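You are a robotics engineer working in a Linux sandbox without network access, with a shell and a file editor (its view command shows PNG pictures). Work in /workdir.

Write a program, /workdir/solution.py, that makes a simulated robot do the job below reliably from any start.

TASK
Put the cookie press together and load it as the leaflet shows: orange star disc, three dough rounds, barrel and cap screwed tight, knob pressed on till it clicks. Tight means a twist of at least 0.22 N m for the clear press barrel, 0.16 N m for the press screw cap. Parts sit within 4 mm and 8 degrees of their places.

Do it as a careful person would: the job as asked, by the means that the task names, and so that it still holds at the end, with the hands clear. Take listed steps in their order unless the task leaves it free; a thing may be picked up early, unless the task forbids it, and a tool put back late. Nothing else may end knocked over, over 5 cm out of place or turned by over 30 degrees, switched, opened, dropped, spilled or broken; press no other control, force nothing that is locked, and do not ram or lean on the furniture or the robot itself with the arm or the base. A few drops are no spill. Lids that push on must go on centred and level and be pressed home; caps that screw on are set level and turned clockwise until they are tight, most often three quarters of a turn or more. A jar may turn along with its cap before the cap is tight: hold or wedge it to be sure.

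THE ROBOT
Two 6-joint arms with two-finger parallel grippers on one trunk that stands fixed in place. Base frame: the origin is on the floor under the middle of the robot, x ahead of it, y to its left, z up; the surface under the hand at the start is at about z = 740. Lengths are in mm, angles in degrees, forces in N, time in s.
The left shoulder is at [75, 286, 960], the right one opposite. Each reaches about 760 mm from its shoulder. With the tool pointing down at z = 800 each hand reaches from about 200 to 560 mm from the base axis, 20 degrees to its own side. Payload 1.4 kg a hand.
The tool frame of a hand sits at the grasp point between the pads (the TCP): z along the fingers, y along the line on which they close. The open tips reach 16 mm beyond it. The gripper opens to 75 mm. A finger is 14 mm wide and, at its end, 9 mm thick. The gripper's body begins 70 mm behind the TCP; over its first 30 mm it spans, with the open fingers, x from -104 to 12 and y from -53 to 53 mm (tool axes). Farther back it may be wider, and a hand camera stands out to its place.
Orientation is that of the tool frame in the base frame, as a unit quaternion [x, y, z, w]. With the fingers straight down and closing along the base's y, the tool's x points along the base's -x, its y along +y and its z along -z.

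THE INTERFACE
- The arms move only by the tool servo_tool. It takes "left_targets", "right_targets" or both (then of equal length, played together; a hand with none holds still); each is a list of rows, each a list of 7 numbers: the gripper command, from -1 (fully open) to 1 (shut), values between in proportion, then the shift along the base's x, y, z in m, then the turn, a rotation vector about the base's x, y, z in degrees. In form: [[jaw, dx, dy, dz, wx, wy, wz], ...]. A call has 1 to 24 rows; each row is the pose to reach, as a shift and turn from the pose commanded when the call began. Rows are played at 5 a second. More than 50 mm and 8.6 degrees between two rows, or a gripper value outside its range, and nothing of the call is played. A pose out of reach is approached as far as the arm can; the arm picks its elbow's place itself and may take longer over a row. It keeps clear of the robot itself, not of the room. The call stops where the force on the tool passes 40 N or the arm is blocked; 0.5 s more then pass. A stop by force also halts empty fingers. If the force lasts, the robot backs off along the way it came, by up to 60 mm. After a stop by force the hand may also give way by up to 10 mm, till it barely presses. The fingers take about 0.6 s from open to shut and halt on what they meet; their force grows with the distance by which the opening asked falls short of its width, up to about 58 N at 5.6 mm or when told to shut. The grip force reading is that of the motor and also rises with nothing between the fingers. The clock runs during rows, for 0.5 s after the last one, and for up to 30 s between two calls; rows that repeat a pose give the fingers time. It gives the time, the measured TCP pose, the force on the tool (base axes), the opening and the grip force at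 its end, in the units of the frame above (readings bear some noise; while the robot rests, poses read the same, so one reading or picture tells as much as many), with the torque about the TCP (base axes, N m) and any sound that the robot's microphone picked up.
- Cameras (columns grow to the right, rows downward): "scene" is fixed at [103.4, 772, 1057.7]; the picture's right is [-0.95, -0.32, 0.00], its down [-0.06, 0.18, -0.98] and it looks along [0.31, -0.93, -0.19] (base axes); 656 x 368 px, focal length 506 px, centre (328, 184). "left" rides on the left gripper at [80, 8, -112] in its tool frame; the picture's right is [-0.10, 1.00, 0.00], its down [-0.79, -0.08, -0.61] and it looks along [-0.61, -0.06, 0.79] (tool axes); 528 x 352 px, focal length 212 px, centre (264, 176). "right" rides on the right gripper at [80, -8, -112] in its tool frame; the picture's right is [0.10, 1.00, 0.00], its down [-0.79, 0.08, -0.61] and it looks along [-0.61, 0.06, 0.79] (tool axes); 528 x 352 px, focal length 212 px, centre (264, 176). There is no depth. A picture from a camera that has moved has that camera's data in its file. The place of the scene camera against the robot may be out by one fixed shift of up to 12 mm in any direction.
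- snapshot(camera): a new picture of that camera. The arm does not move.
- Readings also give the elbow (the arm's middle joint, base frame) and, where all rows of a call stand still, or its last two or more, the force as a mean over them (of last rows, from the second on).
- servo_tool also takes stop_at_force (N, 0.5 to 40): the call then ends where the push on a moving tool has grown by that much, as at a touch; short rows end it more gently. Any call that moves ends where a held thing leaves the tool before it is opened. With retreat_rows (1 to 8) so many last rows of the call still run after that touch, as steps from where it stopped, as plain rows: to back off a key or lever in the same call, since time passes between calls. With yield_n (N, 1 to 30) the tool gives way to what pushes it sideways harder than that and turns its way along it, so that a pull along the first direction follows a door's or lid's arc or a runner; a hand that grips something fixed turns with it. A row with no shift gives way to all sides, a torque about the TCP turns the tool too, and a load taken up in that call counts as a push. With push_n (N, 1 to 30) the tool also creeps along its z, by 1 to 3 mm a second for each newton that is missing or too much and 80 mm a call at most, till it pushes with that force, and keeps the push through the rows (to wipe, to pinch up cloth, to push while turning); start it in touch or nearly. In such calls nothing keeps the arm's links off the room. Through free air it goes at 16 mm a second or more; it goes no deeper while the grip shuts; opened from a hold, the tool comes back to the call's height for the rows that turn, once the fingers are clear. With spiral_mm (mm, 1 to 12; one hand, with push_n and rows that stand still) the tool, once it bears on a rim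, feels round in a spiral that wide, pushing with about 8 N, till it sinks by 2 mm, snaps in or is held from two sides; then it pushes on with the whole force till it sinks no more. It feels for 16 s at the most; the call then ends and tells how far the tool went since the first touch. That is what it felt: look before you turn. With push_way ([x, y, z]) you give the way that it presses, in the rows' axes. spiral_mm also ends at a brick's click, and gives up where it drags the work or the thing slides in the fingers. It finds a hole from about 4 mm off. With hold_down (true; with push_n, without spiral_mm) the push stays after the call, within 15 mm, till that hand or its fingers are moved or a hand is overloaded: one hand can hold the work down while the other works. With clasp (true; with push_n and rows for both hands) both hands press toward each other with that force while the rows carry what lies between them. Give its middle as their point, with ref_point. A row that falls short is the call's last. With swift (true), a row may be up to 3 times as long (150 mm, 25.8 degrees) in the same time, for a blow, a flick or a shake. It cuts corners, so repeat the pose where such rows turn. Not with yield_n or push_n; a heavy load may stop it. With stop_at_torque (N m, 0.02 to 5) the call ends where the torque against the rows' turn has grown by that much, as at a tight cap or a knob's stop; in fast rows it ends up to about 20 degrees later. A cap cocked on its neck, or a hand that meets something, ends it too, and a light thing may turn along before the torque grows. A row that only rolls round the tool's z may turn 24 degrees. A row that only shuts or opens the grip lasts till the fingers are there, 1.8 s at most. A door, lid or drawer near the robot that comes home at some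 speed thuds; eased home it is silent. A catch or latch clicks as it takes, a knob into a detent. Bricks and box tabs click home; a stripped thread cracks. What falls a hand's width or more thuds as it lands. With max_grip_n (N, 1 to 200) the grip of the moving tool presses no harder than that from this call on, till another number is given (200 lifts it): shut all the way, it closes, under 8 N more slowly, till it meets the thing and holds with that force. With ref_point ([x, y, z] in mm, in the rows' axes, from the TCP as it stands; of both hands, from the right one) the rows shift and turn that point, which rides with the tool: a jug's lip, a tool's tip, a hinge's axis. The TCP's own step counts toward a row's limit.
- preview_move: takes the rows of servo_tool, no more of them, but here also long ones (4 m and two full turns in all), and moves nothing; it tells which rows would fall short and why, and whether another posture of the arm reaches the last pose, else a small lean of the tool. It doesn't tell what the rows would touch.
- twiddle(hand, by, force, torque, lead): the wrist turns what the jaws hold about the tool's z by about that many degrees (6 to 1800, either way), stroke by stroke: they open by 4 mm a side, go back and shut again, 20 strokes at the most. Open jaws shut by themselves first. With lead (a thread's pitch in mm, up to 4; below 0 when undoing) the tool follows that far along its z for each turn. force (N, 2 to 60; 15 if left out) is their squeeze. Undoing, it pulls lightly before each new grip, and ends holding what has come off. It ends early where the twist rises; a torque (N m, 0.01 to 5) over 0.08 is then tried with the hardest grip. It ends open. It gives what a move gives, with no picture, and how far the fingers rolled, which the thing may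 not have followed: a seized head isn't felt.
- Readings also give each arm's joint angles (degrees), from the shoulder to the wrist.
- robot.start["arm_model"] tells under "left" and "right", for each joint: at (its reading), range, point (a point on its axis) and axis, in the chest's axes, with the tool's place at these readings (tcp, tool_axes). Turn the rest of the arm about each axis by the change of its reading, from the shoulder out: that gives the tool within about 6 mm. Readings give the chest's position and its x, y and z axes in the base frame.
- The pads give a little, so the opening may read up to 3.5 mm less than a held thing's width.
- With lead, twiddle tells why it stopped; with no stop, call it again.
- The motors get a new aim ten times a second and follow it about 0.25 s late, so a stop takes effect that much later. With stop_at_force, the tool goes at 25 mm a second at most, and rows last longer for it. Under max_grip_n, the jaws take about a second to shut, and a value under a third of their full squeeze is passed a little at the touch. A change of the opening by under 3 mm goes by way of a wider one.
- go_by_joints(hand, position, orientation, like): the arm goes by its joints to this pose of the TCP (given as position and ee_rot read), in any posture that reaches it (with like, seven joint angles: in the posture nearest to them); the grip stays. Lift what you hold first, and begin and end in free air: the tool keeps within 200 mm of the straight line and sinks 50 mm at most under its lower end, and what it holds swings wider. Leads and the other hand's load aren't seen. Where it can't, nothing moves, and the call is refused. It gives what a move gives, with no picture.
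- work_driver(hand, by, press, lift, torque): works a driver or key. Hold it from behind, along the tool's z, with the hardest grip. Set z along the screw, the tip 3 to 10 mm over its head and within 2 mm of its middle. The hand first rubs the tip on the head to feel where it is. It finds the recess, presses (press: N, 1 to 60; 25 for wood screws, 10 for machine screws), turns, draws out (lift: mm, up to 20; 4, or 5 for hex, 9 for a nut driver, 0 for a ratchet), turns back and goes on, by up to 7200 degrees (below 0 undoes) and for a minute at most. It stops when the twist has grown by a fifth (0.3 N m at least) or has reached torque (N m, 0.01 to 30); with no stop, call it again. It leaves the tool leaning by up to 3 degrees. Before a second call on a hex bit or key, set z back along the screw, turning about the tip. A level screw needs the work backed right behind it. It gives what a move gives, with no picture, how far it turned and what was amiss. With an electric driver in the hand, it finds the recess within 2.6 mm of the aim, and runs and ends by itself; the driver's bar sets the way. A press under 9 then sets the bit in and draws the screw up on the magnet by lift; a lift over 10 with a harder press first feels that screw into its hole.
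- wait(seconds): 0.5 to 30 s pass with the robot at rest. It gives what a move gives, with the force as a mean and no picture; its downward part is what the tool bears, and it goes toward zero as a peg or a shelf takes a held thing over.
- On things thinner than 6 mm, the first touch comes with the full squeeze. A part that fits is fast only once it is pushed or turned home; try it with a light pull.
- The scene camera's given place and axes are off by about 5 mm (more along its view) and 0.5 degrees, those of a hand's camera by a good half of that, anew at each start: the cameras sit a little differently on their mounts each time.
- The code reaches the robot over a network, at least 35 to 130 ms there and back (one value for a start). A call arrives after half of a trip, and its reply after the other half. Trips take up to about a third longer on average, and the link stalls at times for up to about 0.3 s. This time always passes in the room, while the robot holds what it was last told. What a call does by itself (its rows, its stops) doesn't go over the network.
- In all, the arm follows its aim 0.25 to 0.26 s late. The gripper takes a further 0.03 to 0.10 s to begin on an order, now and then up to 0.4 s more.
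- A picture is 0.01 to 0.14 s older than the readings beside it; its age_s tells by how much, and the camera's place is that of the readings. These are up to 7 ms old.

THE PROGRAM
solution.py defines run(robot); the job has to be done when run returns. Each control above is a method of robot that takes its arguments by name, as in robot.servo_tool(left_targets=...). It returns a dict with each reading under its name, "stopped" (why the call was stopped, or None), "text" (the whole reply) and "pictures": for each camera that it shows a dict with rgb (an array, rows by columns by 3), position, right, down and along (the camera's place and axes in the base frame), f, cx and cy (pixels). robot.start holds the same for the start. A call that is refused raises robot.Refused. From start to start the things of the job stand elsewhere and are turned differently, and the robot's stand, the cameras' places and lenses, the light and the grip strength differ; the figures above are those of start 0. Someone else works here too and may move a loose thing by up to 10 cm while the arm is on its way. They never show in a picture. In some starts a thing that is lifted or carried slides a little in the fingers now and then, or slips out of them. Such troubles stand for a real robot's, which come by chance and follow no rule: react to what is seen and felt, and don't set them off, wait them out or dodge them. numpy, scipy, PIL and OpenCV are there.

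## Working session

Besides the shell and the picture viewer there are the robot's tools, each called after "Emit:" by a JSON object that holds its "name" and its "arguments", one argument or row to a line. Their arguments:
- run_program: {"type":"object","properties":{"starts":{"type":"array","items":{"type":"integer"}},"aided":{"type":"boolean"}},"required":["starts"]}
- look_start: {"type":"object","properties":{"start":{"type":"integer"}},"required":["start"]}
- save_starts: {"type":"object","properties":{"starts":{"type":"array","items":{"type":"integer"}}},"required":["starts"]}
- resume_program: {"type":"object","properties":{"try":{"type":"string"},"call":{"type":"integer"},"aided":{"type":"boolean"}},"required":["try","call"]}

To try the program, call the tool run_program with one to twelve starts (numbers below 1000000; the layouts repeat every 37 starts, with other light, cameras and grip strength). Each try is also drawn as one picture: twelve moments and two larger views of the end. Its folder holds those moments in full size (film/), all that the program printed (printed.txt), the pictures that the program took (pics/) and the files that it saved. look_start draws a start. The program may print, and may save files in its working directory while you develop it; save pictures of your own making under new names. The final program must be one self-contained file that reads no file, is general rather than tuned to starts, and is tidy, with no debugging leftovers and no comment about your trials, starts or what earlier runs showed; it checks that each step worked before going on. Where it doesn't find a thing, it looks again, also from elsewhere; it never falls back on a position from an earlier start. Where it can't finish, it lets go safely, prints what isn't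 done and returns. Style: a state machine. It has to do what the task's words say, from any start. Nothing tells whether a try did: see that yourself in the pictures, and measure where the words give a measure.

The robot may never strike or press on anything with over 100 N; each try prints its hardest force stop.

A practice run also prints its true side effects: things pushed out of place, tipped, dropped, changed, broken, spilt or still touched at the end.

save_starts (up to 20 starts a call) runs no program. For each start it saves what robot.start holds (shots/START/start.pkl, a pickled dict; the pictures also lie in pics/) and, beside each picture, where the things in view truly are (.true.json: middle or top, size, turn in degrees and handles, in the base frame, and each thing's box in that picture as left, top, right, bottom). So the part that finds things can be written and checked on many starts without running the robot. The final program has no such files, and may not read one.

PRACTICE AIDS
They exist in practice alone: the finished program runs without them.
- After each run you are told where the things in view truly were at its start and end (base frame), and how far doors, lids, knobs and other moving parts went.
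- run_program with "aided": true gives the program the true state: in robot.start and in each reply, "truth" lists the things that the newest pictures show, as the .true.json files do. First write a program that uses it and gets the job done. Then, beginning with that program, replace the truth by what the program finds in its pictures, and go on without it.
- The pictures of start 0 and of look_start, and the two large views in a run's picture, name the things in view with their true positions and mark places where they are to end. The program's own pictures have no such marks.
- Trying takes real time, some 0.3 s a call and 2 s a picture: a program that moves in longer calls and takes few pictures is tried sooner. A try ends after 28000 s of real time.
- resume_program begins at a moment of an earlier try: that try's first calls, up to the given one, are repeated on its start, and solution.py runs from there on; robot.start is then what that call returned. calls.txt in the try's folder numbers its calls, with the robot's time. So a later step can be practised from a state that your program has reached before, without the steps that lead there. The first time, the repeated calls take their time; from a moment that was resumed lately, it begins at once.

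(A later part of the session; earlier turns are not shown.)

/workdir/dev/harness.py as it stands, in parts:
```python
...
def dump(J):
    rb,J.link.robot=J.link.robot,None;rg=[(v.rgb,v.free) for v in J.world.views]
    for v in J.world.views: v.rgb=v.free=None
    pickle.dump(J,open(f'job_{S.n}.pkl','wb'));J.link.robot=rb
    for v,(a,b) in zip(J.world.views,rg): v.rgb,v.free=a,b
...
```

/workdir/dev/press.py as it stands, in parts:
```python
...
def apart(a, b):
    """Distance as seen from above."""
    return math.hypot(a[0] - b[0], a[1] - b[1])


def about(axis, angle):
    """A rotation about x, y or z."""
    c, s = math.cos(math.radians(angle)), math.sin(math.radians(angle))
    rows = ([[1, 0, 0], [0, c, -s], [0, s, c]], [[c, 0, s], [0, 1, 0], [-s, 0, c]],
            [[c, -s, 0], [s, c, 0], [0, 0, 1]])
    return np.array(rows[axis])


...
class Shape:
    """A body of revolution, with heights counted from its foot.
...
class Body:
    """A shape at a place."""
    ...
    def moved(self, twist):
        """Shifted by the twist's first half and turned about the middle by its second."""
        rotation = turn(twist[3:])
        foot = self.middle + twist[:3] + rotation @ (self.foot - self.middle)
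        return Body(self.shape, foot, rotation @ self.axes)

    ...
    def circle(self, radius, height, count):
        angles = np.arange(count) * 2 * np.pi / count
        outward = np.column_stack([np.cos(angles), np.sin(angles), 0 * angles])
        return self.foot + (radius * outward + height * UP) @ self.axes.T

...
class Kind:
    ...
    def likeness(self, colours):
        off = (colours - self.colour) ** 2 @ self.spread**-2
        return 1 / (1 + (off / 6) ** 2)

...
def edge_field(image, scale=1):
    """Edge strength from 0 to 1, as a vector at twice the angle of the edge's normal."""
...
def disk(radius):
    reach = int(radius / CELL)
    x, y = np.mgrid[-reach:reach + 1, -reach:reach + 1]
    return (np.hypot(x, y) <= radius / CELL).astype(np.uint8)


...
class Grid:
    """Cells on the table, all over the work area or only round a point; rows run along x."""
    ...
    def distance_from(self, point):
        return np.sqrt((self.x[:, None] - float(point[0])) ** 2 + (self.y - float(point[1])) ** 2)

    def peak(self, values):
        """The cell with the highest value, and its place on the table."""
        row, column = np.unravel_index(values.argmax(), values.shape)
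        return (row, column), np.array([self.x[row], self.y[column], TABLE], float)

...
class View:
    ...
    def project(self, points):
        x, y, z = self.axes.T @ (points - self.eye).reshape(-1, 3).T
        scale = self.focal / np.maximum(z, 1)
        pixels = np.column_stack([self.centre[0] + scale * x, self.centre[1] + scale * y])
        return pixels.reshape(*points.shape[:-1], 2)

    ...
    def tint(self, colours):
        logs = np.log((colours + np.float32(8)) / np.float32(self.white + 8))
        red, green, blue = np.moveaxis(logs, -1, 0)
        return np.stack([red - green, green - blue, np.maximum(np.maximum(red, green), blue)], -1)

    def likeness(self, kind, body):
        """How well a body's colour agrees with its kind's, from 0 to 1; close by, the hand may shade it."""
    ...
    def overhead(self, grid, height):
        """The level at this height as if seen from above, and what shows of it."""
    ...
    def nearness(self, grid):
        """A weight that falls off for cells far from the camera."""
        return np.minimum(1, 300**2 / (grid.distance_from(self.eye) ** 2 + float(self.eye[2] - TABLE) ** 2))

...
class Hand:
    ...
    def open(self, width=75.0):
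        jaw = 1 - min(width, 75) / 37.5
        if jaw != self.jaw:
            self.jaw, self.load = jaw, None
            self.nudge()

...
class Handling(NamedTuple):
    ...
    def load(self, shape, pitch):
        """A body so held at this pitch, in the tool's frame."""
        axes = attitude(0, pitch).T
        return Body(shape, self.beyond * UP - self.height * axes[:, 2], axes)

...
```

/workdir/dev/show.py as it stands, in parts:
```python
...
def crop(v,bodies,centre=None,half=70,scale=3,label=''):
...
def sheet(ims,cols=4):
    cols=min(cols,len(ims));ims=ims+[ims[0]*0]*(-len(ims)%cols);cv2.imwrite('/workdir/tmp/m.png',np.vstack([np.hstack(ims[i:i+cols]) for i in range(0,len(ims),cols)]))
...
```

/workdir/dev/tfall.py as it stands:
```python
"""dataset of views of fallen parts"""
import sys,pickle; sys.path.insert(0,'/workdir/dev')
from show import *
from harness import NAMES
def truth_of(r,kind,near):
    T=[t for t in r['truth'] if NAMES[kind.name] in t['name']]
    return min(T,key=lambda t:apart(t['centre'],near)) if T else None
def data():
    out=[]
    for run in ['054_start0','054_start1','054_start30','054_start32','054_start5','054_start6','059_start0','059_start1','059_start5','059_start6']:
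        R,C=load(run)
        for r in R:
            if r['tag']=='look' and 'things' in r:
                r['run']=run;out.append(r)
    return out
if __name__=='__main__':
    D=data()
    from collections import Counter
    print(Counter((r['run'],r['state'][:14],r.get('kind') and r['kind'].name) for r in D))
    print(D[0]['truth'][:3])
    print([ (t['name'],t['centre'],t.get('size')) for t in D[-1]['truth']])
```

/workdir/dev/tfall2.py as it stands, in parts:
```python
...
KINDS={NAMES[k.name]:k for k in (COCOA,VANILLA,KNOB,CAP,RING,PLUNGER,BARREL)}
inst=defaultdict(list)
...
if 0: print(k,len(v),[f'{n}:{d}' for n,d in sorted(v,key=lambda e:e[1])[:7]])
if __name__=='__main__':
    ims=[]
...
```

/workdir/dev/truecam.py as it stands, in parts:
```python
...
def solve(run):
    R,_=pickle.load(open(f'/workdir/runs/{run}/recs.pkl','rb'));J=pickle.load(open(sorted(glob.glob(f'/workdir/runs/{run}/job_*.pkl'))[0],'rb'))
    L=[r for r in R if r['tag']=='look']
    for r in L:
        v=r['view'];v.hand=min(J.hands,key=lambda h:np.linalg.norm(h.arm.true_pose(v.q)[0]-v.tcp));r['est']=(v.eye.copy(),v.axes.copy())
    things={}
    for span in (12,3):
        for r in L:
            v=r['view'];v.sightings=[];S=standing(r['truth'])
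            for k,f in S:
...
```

View /workdir/tmp/m.png

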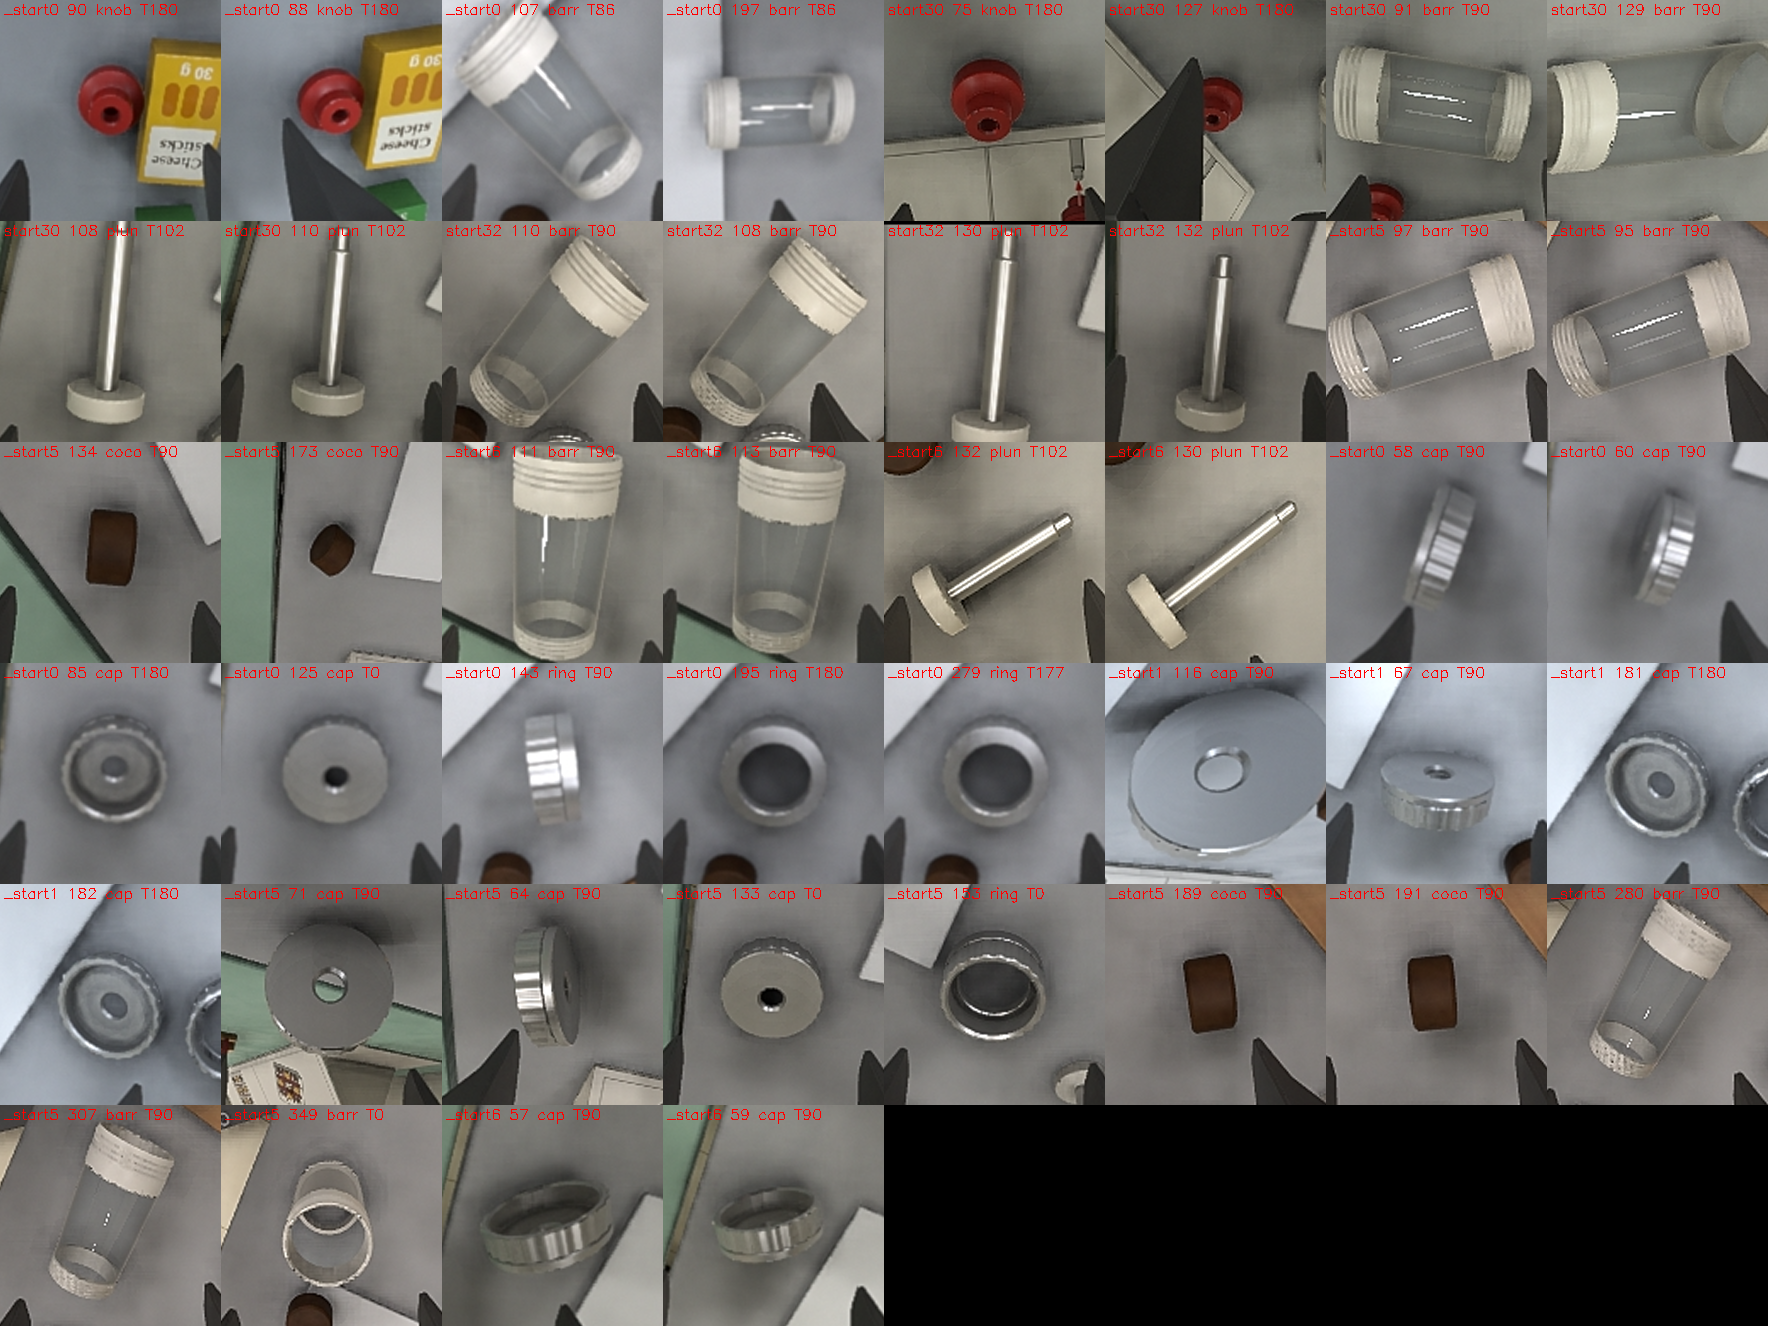

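```bash
cd /workdir/dev; cat > tfall3.py <<'E'
from tfall2 import *
import time
byn={(r['run'],r['n']):r for r in D}
KN={k.name:k for k in KINDS.values()}
EXTRA={'cap':dict(rims=[(28.5,12),(24.7,0.3),(24.7,12),(6,12)],flutes=(29,0,12),solids=[(24.7,29,0,16),(6,26,12,16)]),
       'ring':dict(rims=[(29,7.5),(20,0.3)],flutes=(29,8,23)),'knob':dict(rims=[(4.3,0),(11,14)])}
def lying_shape(kind):
    e=EXTRA.get(kind.name,{});s=kind.shape
    n=Shape(e.get('solids',s.solids),s.rims+e.get('rims',[]),s.walls,tilts=s.tilts);n.flutes=e.get('flutes');return n
def contour(b,eye):
    p,t=b.contour(eye);fl=getattr(b.shape,'flutes',None)
    if fl and 45<b.tilt<135:
        r,lo,hi=fl
        c=np.vstack([b.circle(r,z,40) for z in np.arange(lo+2,hi-1,3.5)])
        out=c-b.foot;out-=np.outer(out@b.axes[:,2],b.axes[:,2]);ray=eye-c
        ok=(out*ray).sum(1)/r/np.linalg.norm(ray,axis=1)>0.3
        p=np.vstack([p,c[ok]]);t=np.vstack([t,0*c[ok]+b.axes[:,2]])
    return p,t
def field_of(v,others,blur=0):
    f=edge_field(v.rgb,2);m=v.free.copy()
    for o in others:
        pts=np.vstack([o.circle(r+2,z,16) for _,r,*e in o.shape.solids for z in e])
        if ((pts-v.eye)@v.axes[:,2]).min()>20: cv2.fillConvexPoly(m,cv2.convexHull(v.project(pts).astype(np.int32)),0)
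    m=m.repeat(2,0).repeat(2,1)
    if blur: f=cv2.GaussianBlur(f,(0,0),blur)
    return np.dstack([f*m[...,None],m]).astype(np.float32)
def sweep(v,F,b,offs):
    p,t=contour(b,v.eye);px=v.project(p);way=v.project(p+0.1*t)-px;a=2*np.arctan2(way[:,1],way[:,0])
    nrm=-np.float32(np.column_stack([np.cos(a),np.sin(a)]));w=np.float32(np.linalg.norm(way,axis=1));w/=w.sum()
    c=np.float32((p-v.eye)@v.axes).T[:,None,:]+np.float32(offs@v.axes).T[:,:,None]
    k=np.float32(2*v.focal)/np.maximum(c[2],1)
    g=cv2.remap(F,c[0]*k+np.float32(2*v.centre[0]-.5),c[1]*k+np.float32(2*v.centre[1]-.5),cv2.INTER_LINEAR)
    return g[...,0]*nrm[:,0]+g[...,1]*nrm[:,1],g[...,2],w,nrm
def others_of(r,kind,c):
    out=[]
    for k,b in r['things']:
        if k.name=='blob':
            if apart(b.foot,c)<45: continue
        elif k.name==kind.name and kind is not COCOA: continue
        out.append(b)
    return out
def offsets(reach,step):
    a=np.arange(-reach,reach+.01,step);x,y=np.meshgrid(a,a,indexing='ij');return np.column_stack([x.ravel(),y.ravel(),0*x.ravel()]),len(a)
def posed(shape,place,tilt,h):
    axes=about(2,h)@about(1,tilt);return Body(shape,place-Body(shape,np.zeros(3),axes).base,axes)
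if __name__=='__main__':
    TR={};ims=[]
    for k,vs in inst.items():
        kind=KN[k[1]];c=np.array(k[2],float);vs=sorted(vs,key=lambda e:e[1])[:5]
        tilt=min((0,*kind.shape.tilts),key=lambda t:abs(t-k[3])) if 'round' not in k[1] or k[3]<150 else 0
        sh=lying_shape(kind) if tilt else kind.shape;offs,n=offsets(9,1.0);res=[]
        Fs=[(byn[k[0],m]['view'],field_of(byn[k[0],m]['view'],others_of(byn[k[0],m],kind,c))) for m,d in vs]
        for h in range(0,360,4) if tilt%180 else (0,):
            b=posed(sh,np.array([*c[:2],740]),tilt,h);sc=[]
            for v,F in Fs:
                s,m,w,_=sweep(v,F,b,offs);q=s@w;sc.append((q.max(),offs[q.argmax()]))
            res.append((np.mean([s for s,o in sc]),h,sc,b))
        q,h,sc,b=max(res,key=lambda e:e[0]);opp=max([e[0] for e in res if abs((e[1]-h+180)%360-180)>120],default=0)
        TR[k]=(tilt,h);print(k,tilt,'h',h,'(yaw%+d)'%((h-k[4]+180)%360-180),'q%.2f opp %.2f'%(q,opp),['%.2f'%s for s,o in sc])
        if tilt%180 and len(vs)>2:
            for (v,F),(s,o) in list(zip(Fs,sc))[:2]: ims.append(crop(v,[b.moved(np.append(o,[0,0,0]))],half=65,scale=1.7,label=f'{k[0][-7:]} {k[1][:4]} {s:.2f}'))
    pickle.dump(TR,open('/workdir/tmp/fall_truth.pkl','wb'));sheet(ims,8)
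E
time python3 tfall3.py
```

```text
('054_start0', 'knob', (391, 327, 754), 180, 143) 180 h 0 (yaw-143) q0.45 opp 0.00 ['0.52', '0.45', '0.35', '0.40', '0.54']
('054_start0', 'barrel', (335, -64, 767), 86, 171) 90 h 268 (yaw+97) q0.36 opp 0.27 ['0.39', '0.44', '0.28', '0.33', '0.39']
('054_start0', 'cocoa round', (522, 305, 752), 180, -37) 0 h 0 (yaw+37) q0.64 opp 0.00 ['0.67', '0.66', '0.41', '0.69', '0.74']
('054_start0', 'vanilla round', (551, 261, 752), 180, -115) 0 h 0 (yaw+115) q0.60 opp 0.00 ['0.64', '0.55', '0.53', '0.61', '0.66']
('054_start30', 'knob', (604, 182, 754), 180, -57) 180 h 0 (yaw+57) q0.48 opp 0.00 ['0.47', '0.29', '0.55', '0.59', '0.50']
('054_start30', 'barrel', (526, 243, 764), 90, -20) 90 h 248 (yaw-92) q0.34 opp 0.28 ['0.41', '0.31', '0.15', '0.46', '0.38']
('054_start30', 'plunger', (498, -165, 753), 102, -76) 102 h 196 (yaw-88) q0.26 opp 0.11 ['0.31', '0.34', '0.10', '0.27', '0.31']
('054_start30', 'cocoa round', (496, 121, 752), 180, -51) 0 h 0 (yaw+51) q0.66 opp 0.00 ['0.62', '0.52', '0.64', '0.75', '0.75']
('054_start30', 'vanilla round', (311, -151, 752), 180, 175) 0 h 0 (yaw-175) q0.65 opp 0.00 ['0.65', '0.65', '0.68', '0.62', '0.65']
('054_start32', 'barrel', (413, -64, 764), 90, -91) 90 h 180 (yaw-89) q0.43 opp 0.27 ['0.41', '0.43', '0.49', '0.44', '0.40']
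('054_start32', 'plunger', (488, -259, 753), 102, -86) 102 h 184 (yaw-90) q0.24 opp 0.12 ['0.30', '0.32', '0.18', '0.25', '0.17']
('054_start32', 'cocoa round', (504, -161, 752), 180, -15) 0 h 0 (yaw+15) q0.65 opp 0.00 ['0.66', '0.57', '0.49', '0.74', '0.78']
('054_start32', 'cocoa round', (257, -27, 752), 0, 66) 0 h 0 (yaw-66) q0.11 opp 0.00 ['0.11']
('054_start32', 'vanilla round', (274, -125, 752), 180, -162) 0 h 0 (yaw+162) q0.68 opp 0.00 ['0.68', '0.64', '0.72', '0.65', '0.69']
('054_start5', 'barrel', (316, 13, 764), 90, -35) 90 h 56 (yaw+91) q0.36 opp 0.30 ['0.40', '0.38', '0.27', '0.39', '0.37']
('054_start5', 'cocoa round', (516, -218, 760), 90, -35) 90 h 236 (yaw-89) q0.49 opp 0.49 ['0.49', '0.53', '0.53', '0.42', '0.48']
('054_start5', 'vanilla round', (289, -193, 752), 180, 129) 0 h 0 (yaw-129) q0.51 opp 0.00 ['0.65', '0.60', '0.63', '0.33', '0.33']
('054_start6', 'barrel', (525, -191, 764), 90, 28) 90 h 116 (yaw+88) q0.40 opp 0.29 ['0.40', '0.37', '0.44', '0.37', '0.42']
('054_start6', 'plunger', (416, 247, 753), 102, -130) 102 h 104 (yaw-126) q0.29 opp 0.15 ['0.29', '0.33', '0.23', '0.28', '0.31']
('054_start6', 'cocoa round', (317, -198, 752), 180, 85) 0 h 0 (yaw-85) q0.61 opp 0.00 ['0.63', '0.61', '0.67', '0.45', '0.67']
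('054_start6', 'cocoa round', (339, 219, 752), 0, 18) 0 h 0 (yaw-18) q0.08 opp 0.00 ['0.08']
('059_start0', 'cap', (518, -199, 768), 90, 177) 90 h 268 (yaw+91) q0.28 opp 0.24 ['0.40', '0.29', '0.28', '0.23', '0.21']
('059_start0', 'cap', (530, -203, 748), 180, -168) 180 h 0 (yaw+168) q0.44 opp 0.00 ['0.44']
('059_start0', 'cap', (521, -208, 769), 90, 11) 90 h 100 (yaw+89) q0.41 opp 0.27 ['0.41']
('059_start0', 'cap', (526, -200, 748), 0, -41) 0 h 0 (yaw+41) q0.56 opp 0.00 ['0.56']
('059_start0', 'ring', (332, -54, 769), 90, -123) 90 h 328 (yaw+91) q0.40 opp 0.29 ['0.40']
('059_start0', 'ring', (338, -46, 769), 90, 56) 90 h 144 (yaw+88) q0.30 opp 0.28 ['0.33', '0.29', '0.31', '0.28', '0.32']
('059_start0', 'ring', (340, -47, 752), 180, 154) 180 h 0 (yaw-154) q0.51 opp 0.00 ['0.51']
('059_start0', 'ring', (332, -54, 769), 90, 56) 90 h 148 (yaw+92) q0.33 opp 0.32 ['0.33']
('059_start0', 'ring', (338, -49, 752), 180, 154) 180 h 0 (yaw-154) q0.49 opp 0.00 ['0.49']
('059_start0', 'ring', (327, -65, 769), 90, 56) 90 h 148 (yaw+92) q0.31 opp 0.30 ['0.31', '0.32']
('059_start0', 'ring', (340, -48, 753), 177, -179) 180 h 0 (yaw+179) q0.48 opp 0.00 ['0.48']
('059_start0', 'ring', (331, -56, 769), 90, 56) 90 h 148 (yaw+92) q0.32 opp 0.32 ['0.34', '0.31', '0.33']
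('059_start0', 'ring', (342, -45, 752), 180, -172) 180 h 0 (yaw+172) q0.50 opp 0.00 ['0.50']
('059_start0', 'ring', (327, -62, 768), 90, 58) 90 h 148 (yaw+90) q0.31 opp 0.31 ['0.31']
('059_start0', 'ring', (338, -49, 752), 180, -153) 180 h 0 (yaw+153) q0.50 opp 0.00 ['0.50', '0.50']
('059_start0', 'ring', (342, -46, 752), 180, -147) 180 h 0 (yaw+147) q0.50 opp 0.00 ['0.49', '0.50']
('059_start0', 'ring', (332, -56, 769), 90, 57) 90 h 328 (yaw-89) q0.34 opp 0.33 ['0.33', '0.34']
('059_start0', 'ring', (339, -49, 752), 180, -146) 180 h 0 (yaw+146) q0.50 opp 0.00 ['0.49', '0.50']
('059_start0', 'ring', (339, -48, 769), 90, 56) 90 h 328 (yaw-88) q0.33 opp 0.32 ['0.33', '0.34']
('059_start0', 'ring', (340, -49, 752), 180, 152) 180 h 0 (yaw-152) q0.50 opp 0.00 ['0.49', '0.51']
('059_start0', 'ring', (331, -57, 769), 90, 56) 90 h 148 (yaw+92) q0.31 opp 0.31 ['0.31', '0.32']
('059_start1', 'cap', (430, -109, 769), 90, 118) 90 h 208 (yaw+90) q0.29 opp 0.22 ['0.39', '0.27', '0.27', '0.28', '0.26']
('059_start1', 'cap', (430, -109, 768), 90, 118) 90 h 208 (yaw+90) q0.29 opp 0.19 ['0.27', '0.32', '0.29', '0.31', '0.28']
('059_start1', 'cap', (387, -113, 748), 180, 158) 180 h 0 (yaw-158) q0.42 opp 0.00 ['0.41', '0.42', '0.42', '0.42']
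('059_start5', 'cap', (600, -208, 769), 90, 25) 90 h 116 (yaw+91) q0.33 opp 0.24 ['0.34', '0.30', '0.34', '0.33', '0.36']
('059_start5', 'cap', (533, -216, 769), 90, 175) 90 h 264 (yaw+89) q0.25 opp 0.21 ['0.24', '0.31', '0.20']
('059_start5', 'cap', (568, -216, 748), 0, -96) 0 h 0 (yaw+96) q0.58 opp 0.00 ['0.58']
('059_start5', 'ring', (533, -62, 752), 0, 61) 0 h 0 (yaw-61) q0.48 opp 0.00 ['0.48']
('059_start5', 'cocoa round', (428, 33, 760), 90, 145) 90 h 56 (yaw-89) q0.54 opp 0.54 ['0.42', '0.45', '0.47', '0.73', '0.66']
('059_start5', 'cocoa round', (436, 37, 752), 180, 89) 0 h 0 (yaw-89) q0.21 opp 0.00 ['0.60', '0.12', '0.12', '0.11', '0.11']
('059_start5', 'barrel', (315, 9, 764), 90, -170) 90 h 100 (yaw-90) q0.36 opp 0.24 ['0.36', '0.34', '0.38', '0.34', '0.37']
('059_start5', 'barrel', (304, -48, 787), 0, 35) 0 h 0 (yaw-35) q0.51 opp 0.00 ['0.51']
('059_start6', 'cap', (275, -224, 769), 90, 125) 90 h 36 (yaw-89) q0.26 opp 0.22 ['0.28', '0.26', '0.29', '0.31', '0.19']
real	1m21.466s
user	1m18.856s
sys	0m7.068s
```

View /workdir/tmp/m.png

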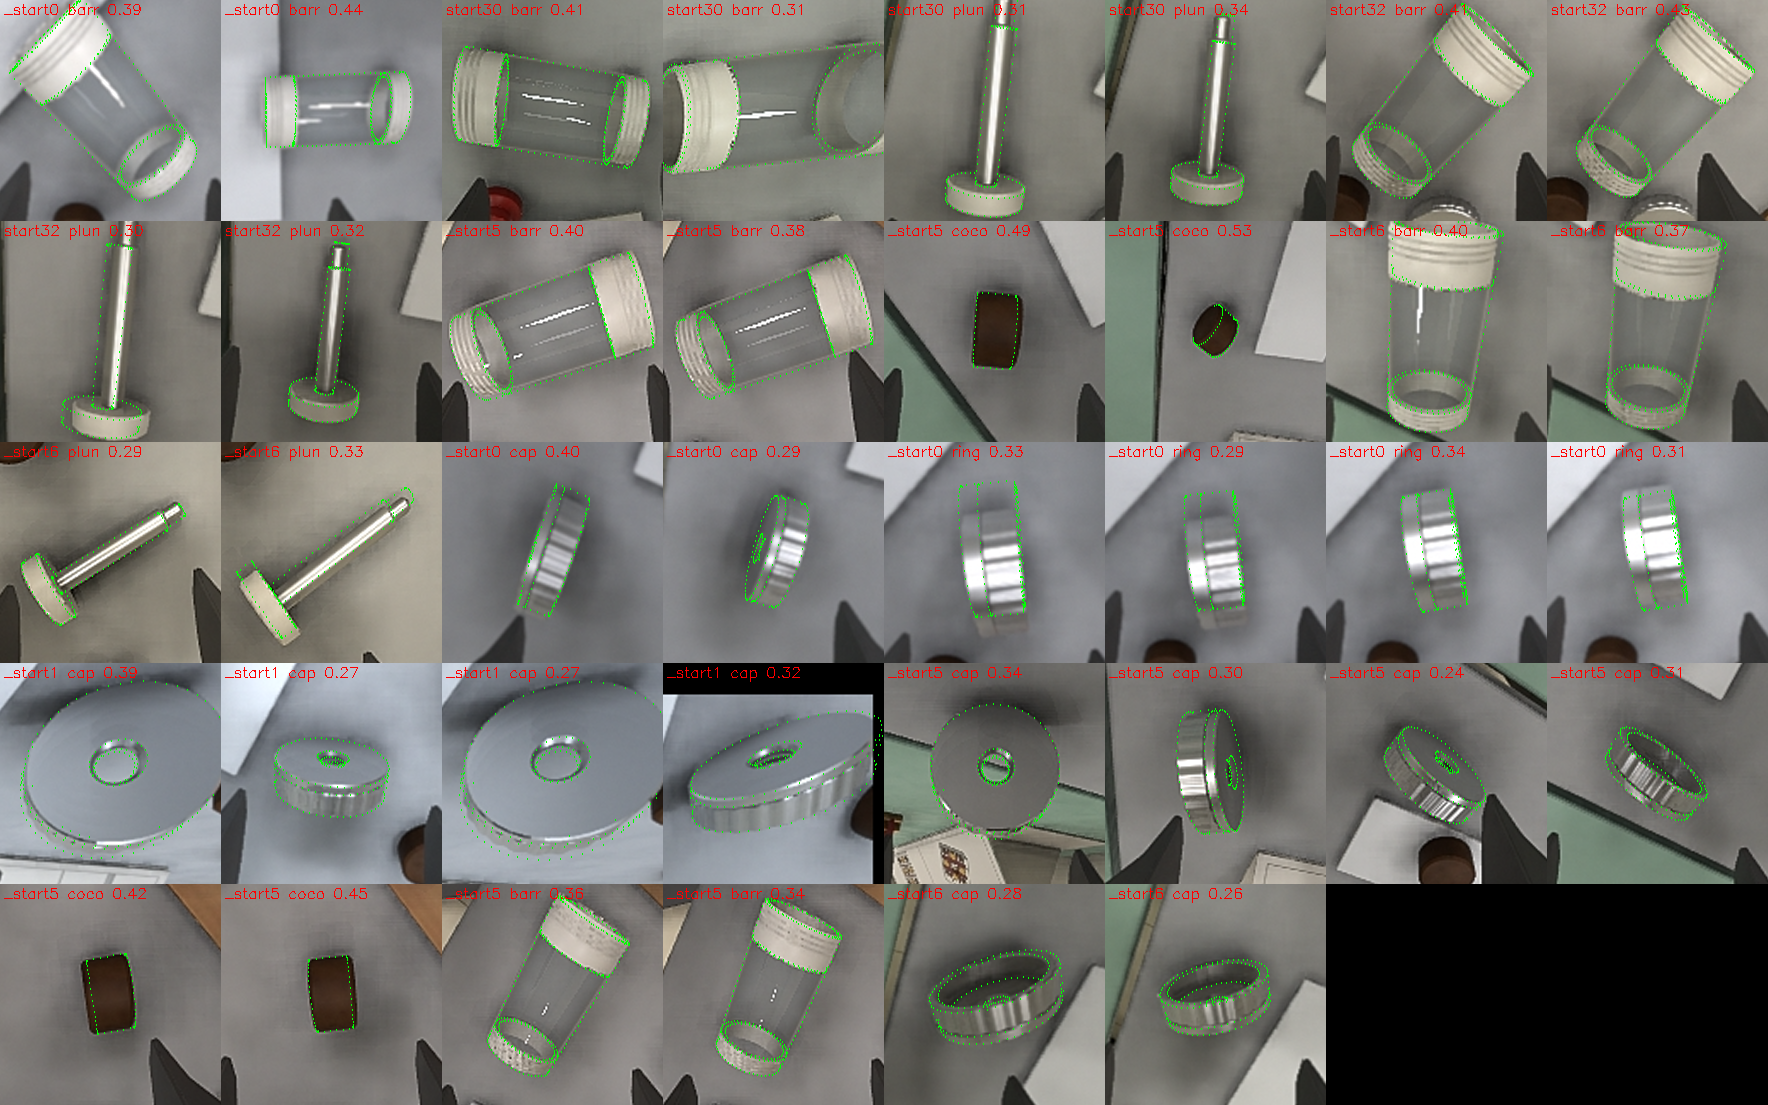

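```bash
cd /workdir/dev; grep -h FELL ../runs/054_*/log.txt | cut -c1-100 | awk 'NR%2==1' | head -30; cat > tfall4.py <<'E'
from tfall3 import *
import glob
TR=pickle.load(open('/workdir/tmp/fall_truth.pkl','rb'))
def job(run):
    import __main__
    f=sorted(glob.glob(f'/workdir/runs/{run}/job_*.pkl'),key=lambda s:int(s.split('_')[-1][:-4]))[0];return pickle.load(open(f,'rb'))
def mask_of(v,others):
    m=v.free.copy()
    for o in others:
        pts=np.vstack([o.circle(r+3,z,16) for _,r,*e in o.shape.solids for z in e])
        if ((pts-v.eye)@v.axes[:,2]).min()>20: cv2.fillConvexPoly(m,cv2.convexHull(v.project(pts).astype(np.int32)),0)
    return cv2.erode(m,np.ones((3,3)))
def signs(v,kind,grid,others):
    v=copy.copy(v);v.free=mask_of(v,others)
    height=TABLE+min(kind.shape.radius,kind.shape.height)*0.8
    image,shown=v.overhead(grid,height)
    field=edge_field(image)*shown[...,None]
    spread=max(kind.shape.radius,kind.shape.height/3)/CELL*0.7
    blur=lambda a:cv2.GaussianBlur(a,(0,0),spread)
    bends=blur(np.linalg.norm(field,axis=2))-np.linalg.norm(blur(field),axis=2)
    w=blur(shown)
    colour=blur(kind.likeness(v.tint(image))*shown)/(w+1e-3) if kind in(COCOA,VANILLA,KNOB) else 1
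    return bends*colour/(w+.05),w*v.nearness(grid)
if __name__=='__main__':
    ims=[]
    for k,vs in inst.items():
        kind=KN[k[1]];c=np.array(k[2],float)
        far=[byn[k[0],m] for m,d in vs if byn[k[0],m]['state'] in('scout','drop')]
        if k[0].startswith('054'): far=[r for r in D if r['run']==k[0] and r['state']=='scout']
        if len(far)<3 or ('round' in k[1] and k[3]!=90): continue
        J=job(k[0]);g=Grid();tot=0;wt=0.3
        for r in far[:7]:
            s,w=signs(r['view'],kind,g,others_of(r,kind,c));tot=tot+np.sqrt(s.clip(0))*w;wt=wt+w
        tot=tot/wt
        near=cv2.dilate(cv2.erode(J.planner.bare,disk(10)),disk(40))>0
        tot[~near|(g.x[:,None]>J.planner.leaflet)]=0
        im=cv2.cvtColor((tot*600).clip(0,255).astype(np.uint8),cv2.COLOR_GRAY2BGR);cv2.circle(im,(int((c[1]-g.y[0])/CELL),int((c[0]-g.x[0])/CELL)),14,(0,0,255),1);cv2.putText(im,f'{k[0][-7:]} {k[1][:4]}',(3,14),0,.5,(0,255,255),1);ims.append(im)
        pk=[]
        for _ in range(5):
            cell,p=g.peak(tot);pk.append('%.2f@%.0f'%(tot[cell],apart(p,c)));tot[g.distance_from(p)<45]=0
        print(k,len(far),pk)
    sheet(ims,5)
E
time python3 tfall4.py
```

```text
88 t169   FELL knob [391, 327, 754] y143 T180 z740 by 80
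107 t200   FELL barrel [335, -64, 767] y171 T86 z731 by 12
149 t272   FELL cocoa round [522, 305, 752] y-37 T180 z740 by 43
167 t306   FELL vanilla round [551, 261, 752] y-115 T180 z740 by 44
75 t152   FELL knob [604, 182, 754] y-57 T180 z740 by 73
108 t214   FELL plunger [498, -165, 753] y-76 T102 z718 by 23
127 t248   FELL cocoa round [496, 121, 752] y-51 T180 z740 by 34
145 t285   FELL vanilla round [311, -151, 752] y175 T180 z740 by 46
108 t215   FELL barrel [413, -64, 764] y-91 T90 z733 by 26
130 t251   FELL plunger [488, -259, 753] y-86 T102 z722 by 43
150 t287   FELL cocoa round [504, -161, 752] y-15 T180 z740 by 42
169 t324   FELL vanilla round [274, -125, 752] y-162 T180 z740 by 21
95 t194   FELL barrel [316, 13, 764] y-35 T90 z736 by 16
134 t258   FELL cocoa round [516, -218, 760] y-35 T90 z732 by 3
152 t287   FELL vanilla round [289, -193, 752] y129 T180 z740 by 42
113 t232   FELL barrel [525, -191, 764] y28 T90 z740 by 16
132 t274   FELL plunger [416, 247, 753] y-130 T102 z719 by 42
150 t307   FELL cocoa round [317, -198, 752] y85 T180 z740 by 40
('054_start0', 'knob', (391, 327, 754), 180, 143) 14 ['0.44@4', '0.25@104', '0.22@62', '0.22@149', '0.22@268']
('054_start0', 'barrel', (335, -64, 767), 86, 171) 14 ['0.54@430', '0.50@26', '0.50@467', '0.49@433', '0.49@439']
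('054_start30', 'knob', (604, 182, 754), 180, -57) 14 ['0.45@2', '0.23@382', '0.21@218', '0.21@299', '0.21@423']
('054_start30', 'barrel', (526, 243, 764), 90, -20) 14 ['0.55@228', '0.52@284', '0.49@191', '0.49@32', '0.48@236']
('054_start30', 'plunger', (498, -165, 753), 102, -76) 14 ['0.55@601', '0.53@613', '0.49@577', '0.48@582', '0.47@614']
('054_start32', 'barrel', (413, -64, 764), 90, -91) 13 ['0.55@398', '0.54@403', '0.53@382', '0.52@32', '0.52@383']
('054_start32', 'plunger', (488, -259, 753), 102, -86) 13 ['0.56@606', '0.54@610', '0.53@588', '0.52@583', '0.52@572']
('054_start5', 'barrel', (316, 13, 764), 90, -35) 14 ['0.54@383', '0.53@357', '0.53@33', '0.51@368', '0.51@345']
('054_start5', 'cocoa round', (516, -218, 760), 90, -35) 14 ['0.47@617', '0.38@352', '0.34@597', '0.32@364', '0.30@414']
('054_start6', 'barrel', (525, -191, 764), 90, 28) 14 ['0.54@598', '0.53@566', '0.51@573', '0.49@556', '0.48@607']
('054_start6', 'plunger', (416, 247, 753), 102, -130) 14 ['0.54@160', '0.54@121', '0.52@123', '0.50@43', '0.50@168']
('059_start0', 'cap', (518, -199, 768), 90, 177) 3 ['0.47@28', '0.46@34', '0.39@73', '0.39@241', '0.37@69']
('059_start0', 'ring', (338, -46, 769), 90, 56) 3 ['0.53@6', '0.45@40', '0.43@51', '0.43@146', '0.41@137']
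('059_start1', 'cap', (430, -109, 769), 90, 118) 4 ['0.51@30', '0.51@25', '0.47@40', '0.45@194', '0.43@71']
('059_start5', 'cap', (600, -208, 769), 90, 25) 3 ['0.50@29', '0.45@35', '0.45@105', '0.39@81', '0.38@118']
('059_start5', 'cocoa round', (428, 33, 760), 90, 145) 4 ['0.38@342', '0.36@6', '0.36@95', '0.31@124', '0.27@125']
real	0m9.375s
user	0m8.840s
sys	0m0.699s
```

View /workdir/tmp/m.png

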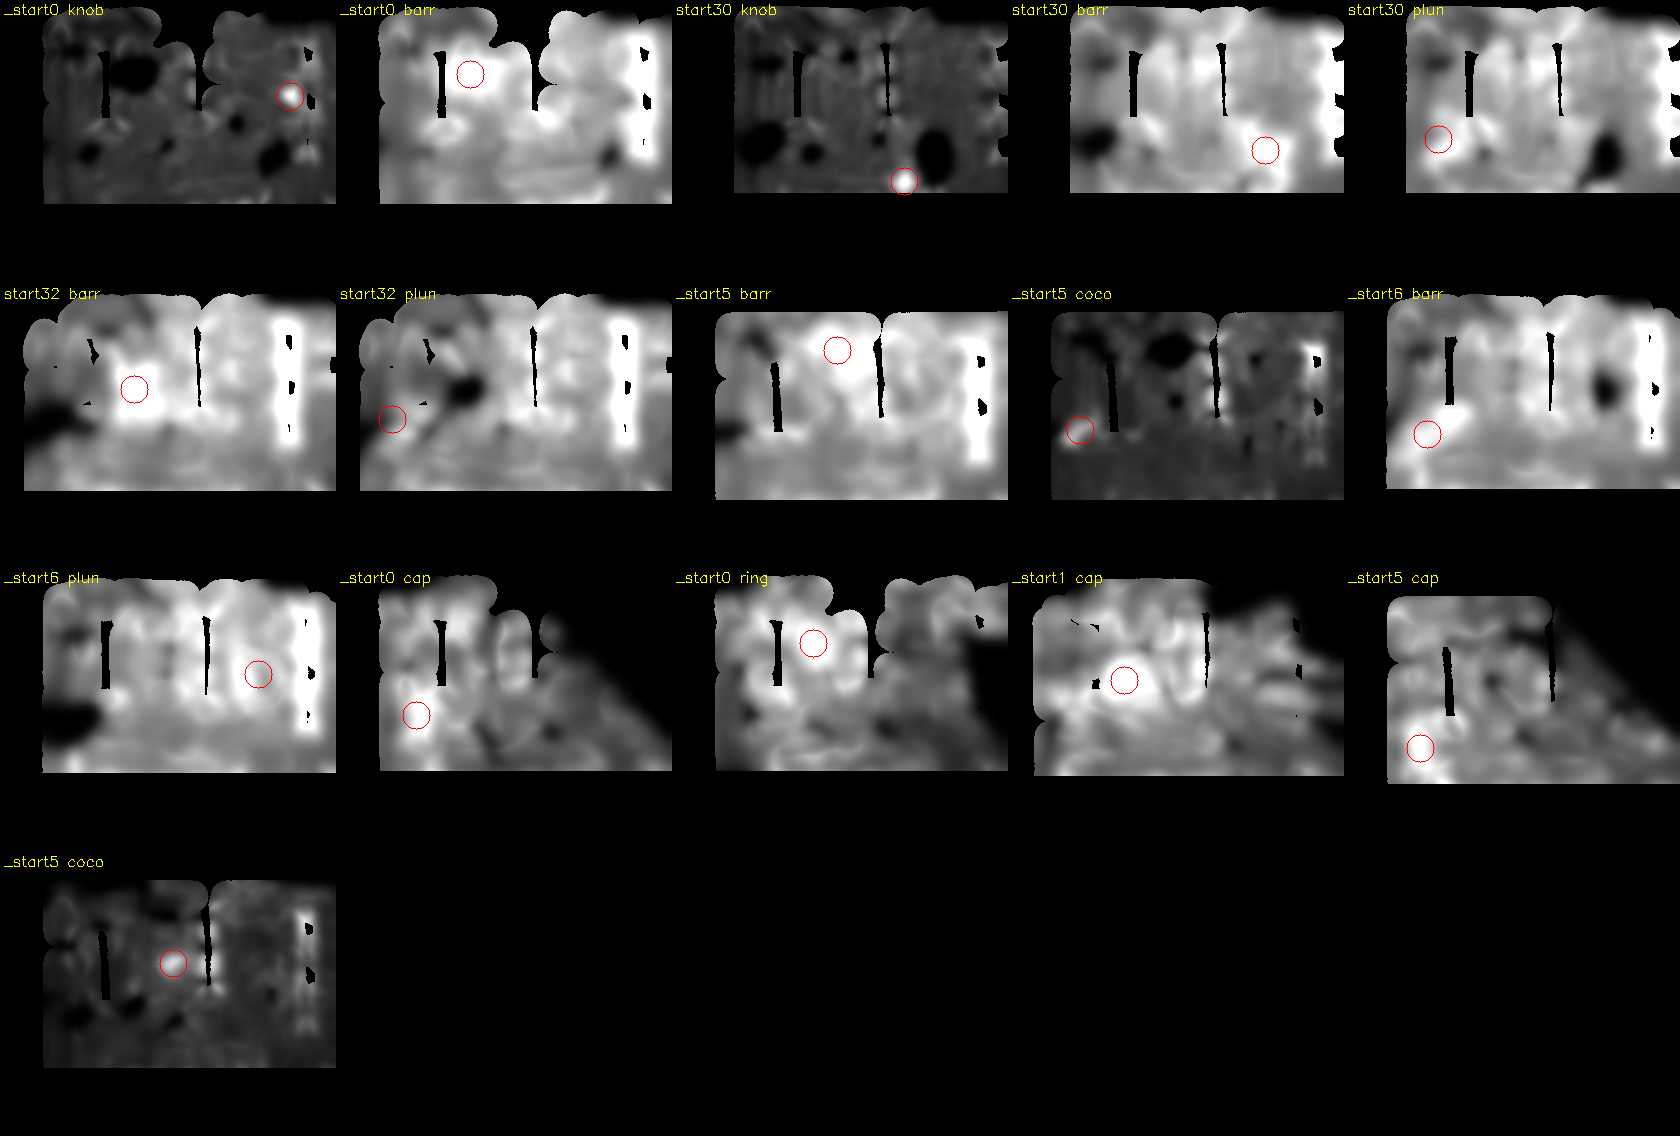

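```bash
cd /workdir/dev; cat > tfall5.py <<'E'
from tfall4 import *
def dense(kind,views,around,reach,mode):
    """returns list of (score,body,per-view)"""
    offs,n=offsets(23.75,2.5);sh=lying_shape(kind);out=[]
    for x,y in itertools.product(np.arange(-reach+25,reach,50),repeat=2):
        place=np.array([around[0]+x,around[1]+y,740.])
        for tilt in (0,*kind.shape.tilts):
            for h in range(0,360,10) if tilt%180 else (0,):
                b=posed(sh if tilt else kind.shape,place,tilt,h);tot=0;wt=0.3;per=[]
                for v,F in views:
                    s,m,w,nrm=sweep(v,F,b,offs);share=m@w;q=(s@w)/np.maximum(share,.7)
                    q=cv2.dilate(q.reshape(n,n),np.ones((3,3),np.uint8)).ravel().clip(0);per.append(q)
                    k=share*min(1,300/np.linalg.norm(v.eye-b.middle))
                    tot=tot+np.sqrt(q)*k;wt=wt+k
                tot=(tot/wt)**2;i=tot.argmax()
                out.append((tot[i],b.moved(np.append(offs[i],[0,0,0])),[p[i] for p in per]))
    return out
def pick(k,vs,count=3,far=False):
    c=np.array(k[2],float);rs=[byn[k[0],m] for m,d in sorted(vs,key=lambda e:e[1]) if d>(280 if far else 0)];out=[]
    for r in rs:
        u=r['view'].eye-c;u/=np.linalg.norm(u)
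        if all(u@w<math.cos(math.radians(15)) for _,w in out): out.append((r,u))
    return [r for r,_ in out[:count]]
if __name__=='__main__':
    rng=np.random.default_rng(0);part=int(sys.argv[1])
    for j,(k,vs) in enumerate(inst.items()):
        kind=KN[k[1]];c=np.array(k[2],float);rs=pick(k,vs)
        if len(rs)<2 or ('round' in k[1] and k[3]!=90) or j%2!=part: continue
        t0=time.time();views=[(r['view'],field_of(r['view'],others_of(r,kind,c),1.5)) for r in rs]
        out=dense(kind,views,c+rng.normal(size=3)*20,100,0);out.sort(key=lambda e:-e[0]);q,b,per=out[0]
        tilt,h=TR[k];ax=posed(kind.shape,c,tilt,h).axes[:,2]
        good=lambda b:apart(b.middle,c)<15 and (abs(b.axes[:,2]@ax) if tilt%180 else b.axes[:,2]@ax)>.9
        T=next((e for e in out if good(e[1])),None);Fa=next(e for e in out if not good(e[1]) and (apart(e[1].middle,c)>25 or abs(e[1].tilt-tilt)>10))
        print(k[:4],[int(np.linalg.norm(r['view'].eye-c)) for r in rs],'OK ' if good(b) else 'BAD','dir%+d'%round(b.axes[:,2]@ax),'true %.2f'%(T[0] if T else 0),'false %.2f @%.0f T%.0f'%(Fa[0],apart(Fa[1].middle,c),Fa[1].tilt),'%.0fs'%(time.time()-t0),flush=True)
E
export OMP_NUM_THREADS=1 OPENBLAS_NUM_THREADS=1; (python3 tfall5.py 0 > ../tmp/a0.txt & python3 tfall5.py 1 > ../tmp/a1.txt; wait); cat ../tmp/a0.txt ../tmp/a1.txt
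```

```text
('054_start0', 'knob', (391, 327, 754), 180) [199, 224, 236] OK  dir+1 true 0.32 false 0.24 @49 T63 23s
('054_start30', 'knob', (604, 182, 754), 180) [189, 255, 417] OK  dir+1 true 0.27 false 0.21 @10 T0 24s
('054_start30', 'plunger', (498, -165, 753), 102) [187, 282, 375] OK  dir+1 true 0.17 false 0.09 @46 T102 14s
('054_start32', 'plunger', (488, -259, 753), 102) [187, 219, 337] OK  dir+1 true 0.17 false 0.13 @47 T102 24s
('054_start5', 'barrel', (316, 13, 764), 90) [195, 266, 295] OK  dir+1 true 0.19 false 0.16 @70 T90 23s
('054_start6', 'plunger', (416, 247, 753), 102) [202, 343, 346] OK  dir+1 true 0.19 false 0.11 @108 T102 14s
('059_start0', 'ring', (338, -46, 769), 90) [186, 334, 417] OK  dir+1 true 0.18 false 0.14 @3 T180 21s
('059_start1', 'cap', (430, -109, 769), 90) [166, 186, 272] OK  dir+1 true 0.22 false 0.11 @14 T0 19s
('059_start5', 'cap', (533, -216, 769), 90) [200, 208, 281] OK  dir+1 true 0.16 false 0.09 @68 T90 17s
('054_start0', 'barrel', (335, -64, 767), 86) [196, 288, 328] OK  dir+1 true 0.20 false 0.14 @74 T90 19s
('054_start30', 'barrel', (526, 243, 764), 90) [206, 214, 262] OK  dir+1 true 0.21 false 0.11 @75 T90 20s
('054_start32', 'barrel', (413, -64, 764), 90) [197, 289, 302] OK  dir+1 true 0.27 false 0.13 @68 T90 23s
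('054_start5', 'cocoa round', (516, -218, 760), 90) [200, 371, 400] OK  dir+1 true 0.26 false 0.18 @2 T0 8s
('054_start6', 'barrel', (525, -191, 764), 90) [191, 371, 391] OK  dir+1 true 0.24 false 0.14 @68 T90 26s
('059_start0', 'cap', (518, -199, 768), 90) [187, 210, 371] OK  dir+1 true 0.17 false 0.14 @5 T0 17s
('059_start1', 'cap', (430, -109, 768), 90) [162, 237, 296] OK  dir+1 true 0.20 false 0.09 @20 T0 19s
('059_start5', 'cap', (600, -208, 769), 90) [175, 189] OK  dir+1 true 0.18 false 0.10 @18 T0 15s
('059_start5', 'cocoa round', (428, 33, 760), 90) [203, 348, 422] OK  dir-1 true 0.29 false 0.19 @7 T0 6s
('059_start5', 'barrel', (315, 9, 764), 90) [239, 269, 290] OK  dir+1 true 0.23 false 0.17 @76 T90 21s
('059_start6', 'cap', (275, -224, 769), 90) [176, 340] BAD dir-1 true 0.14 false 0.14 @41 T90 13s
```

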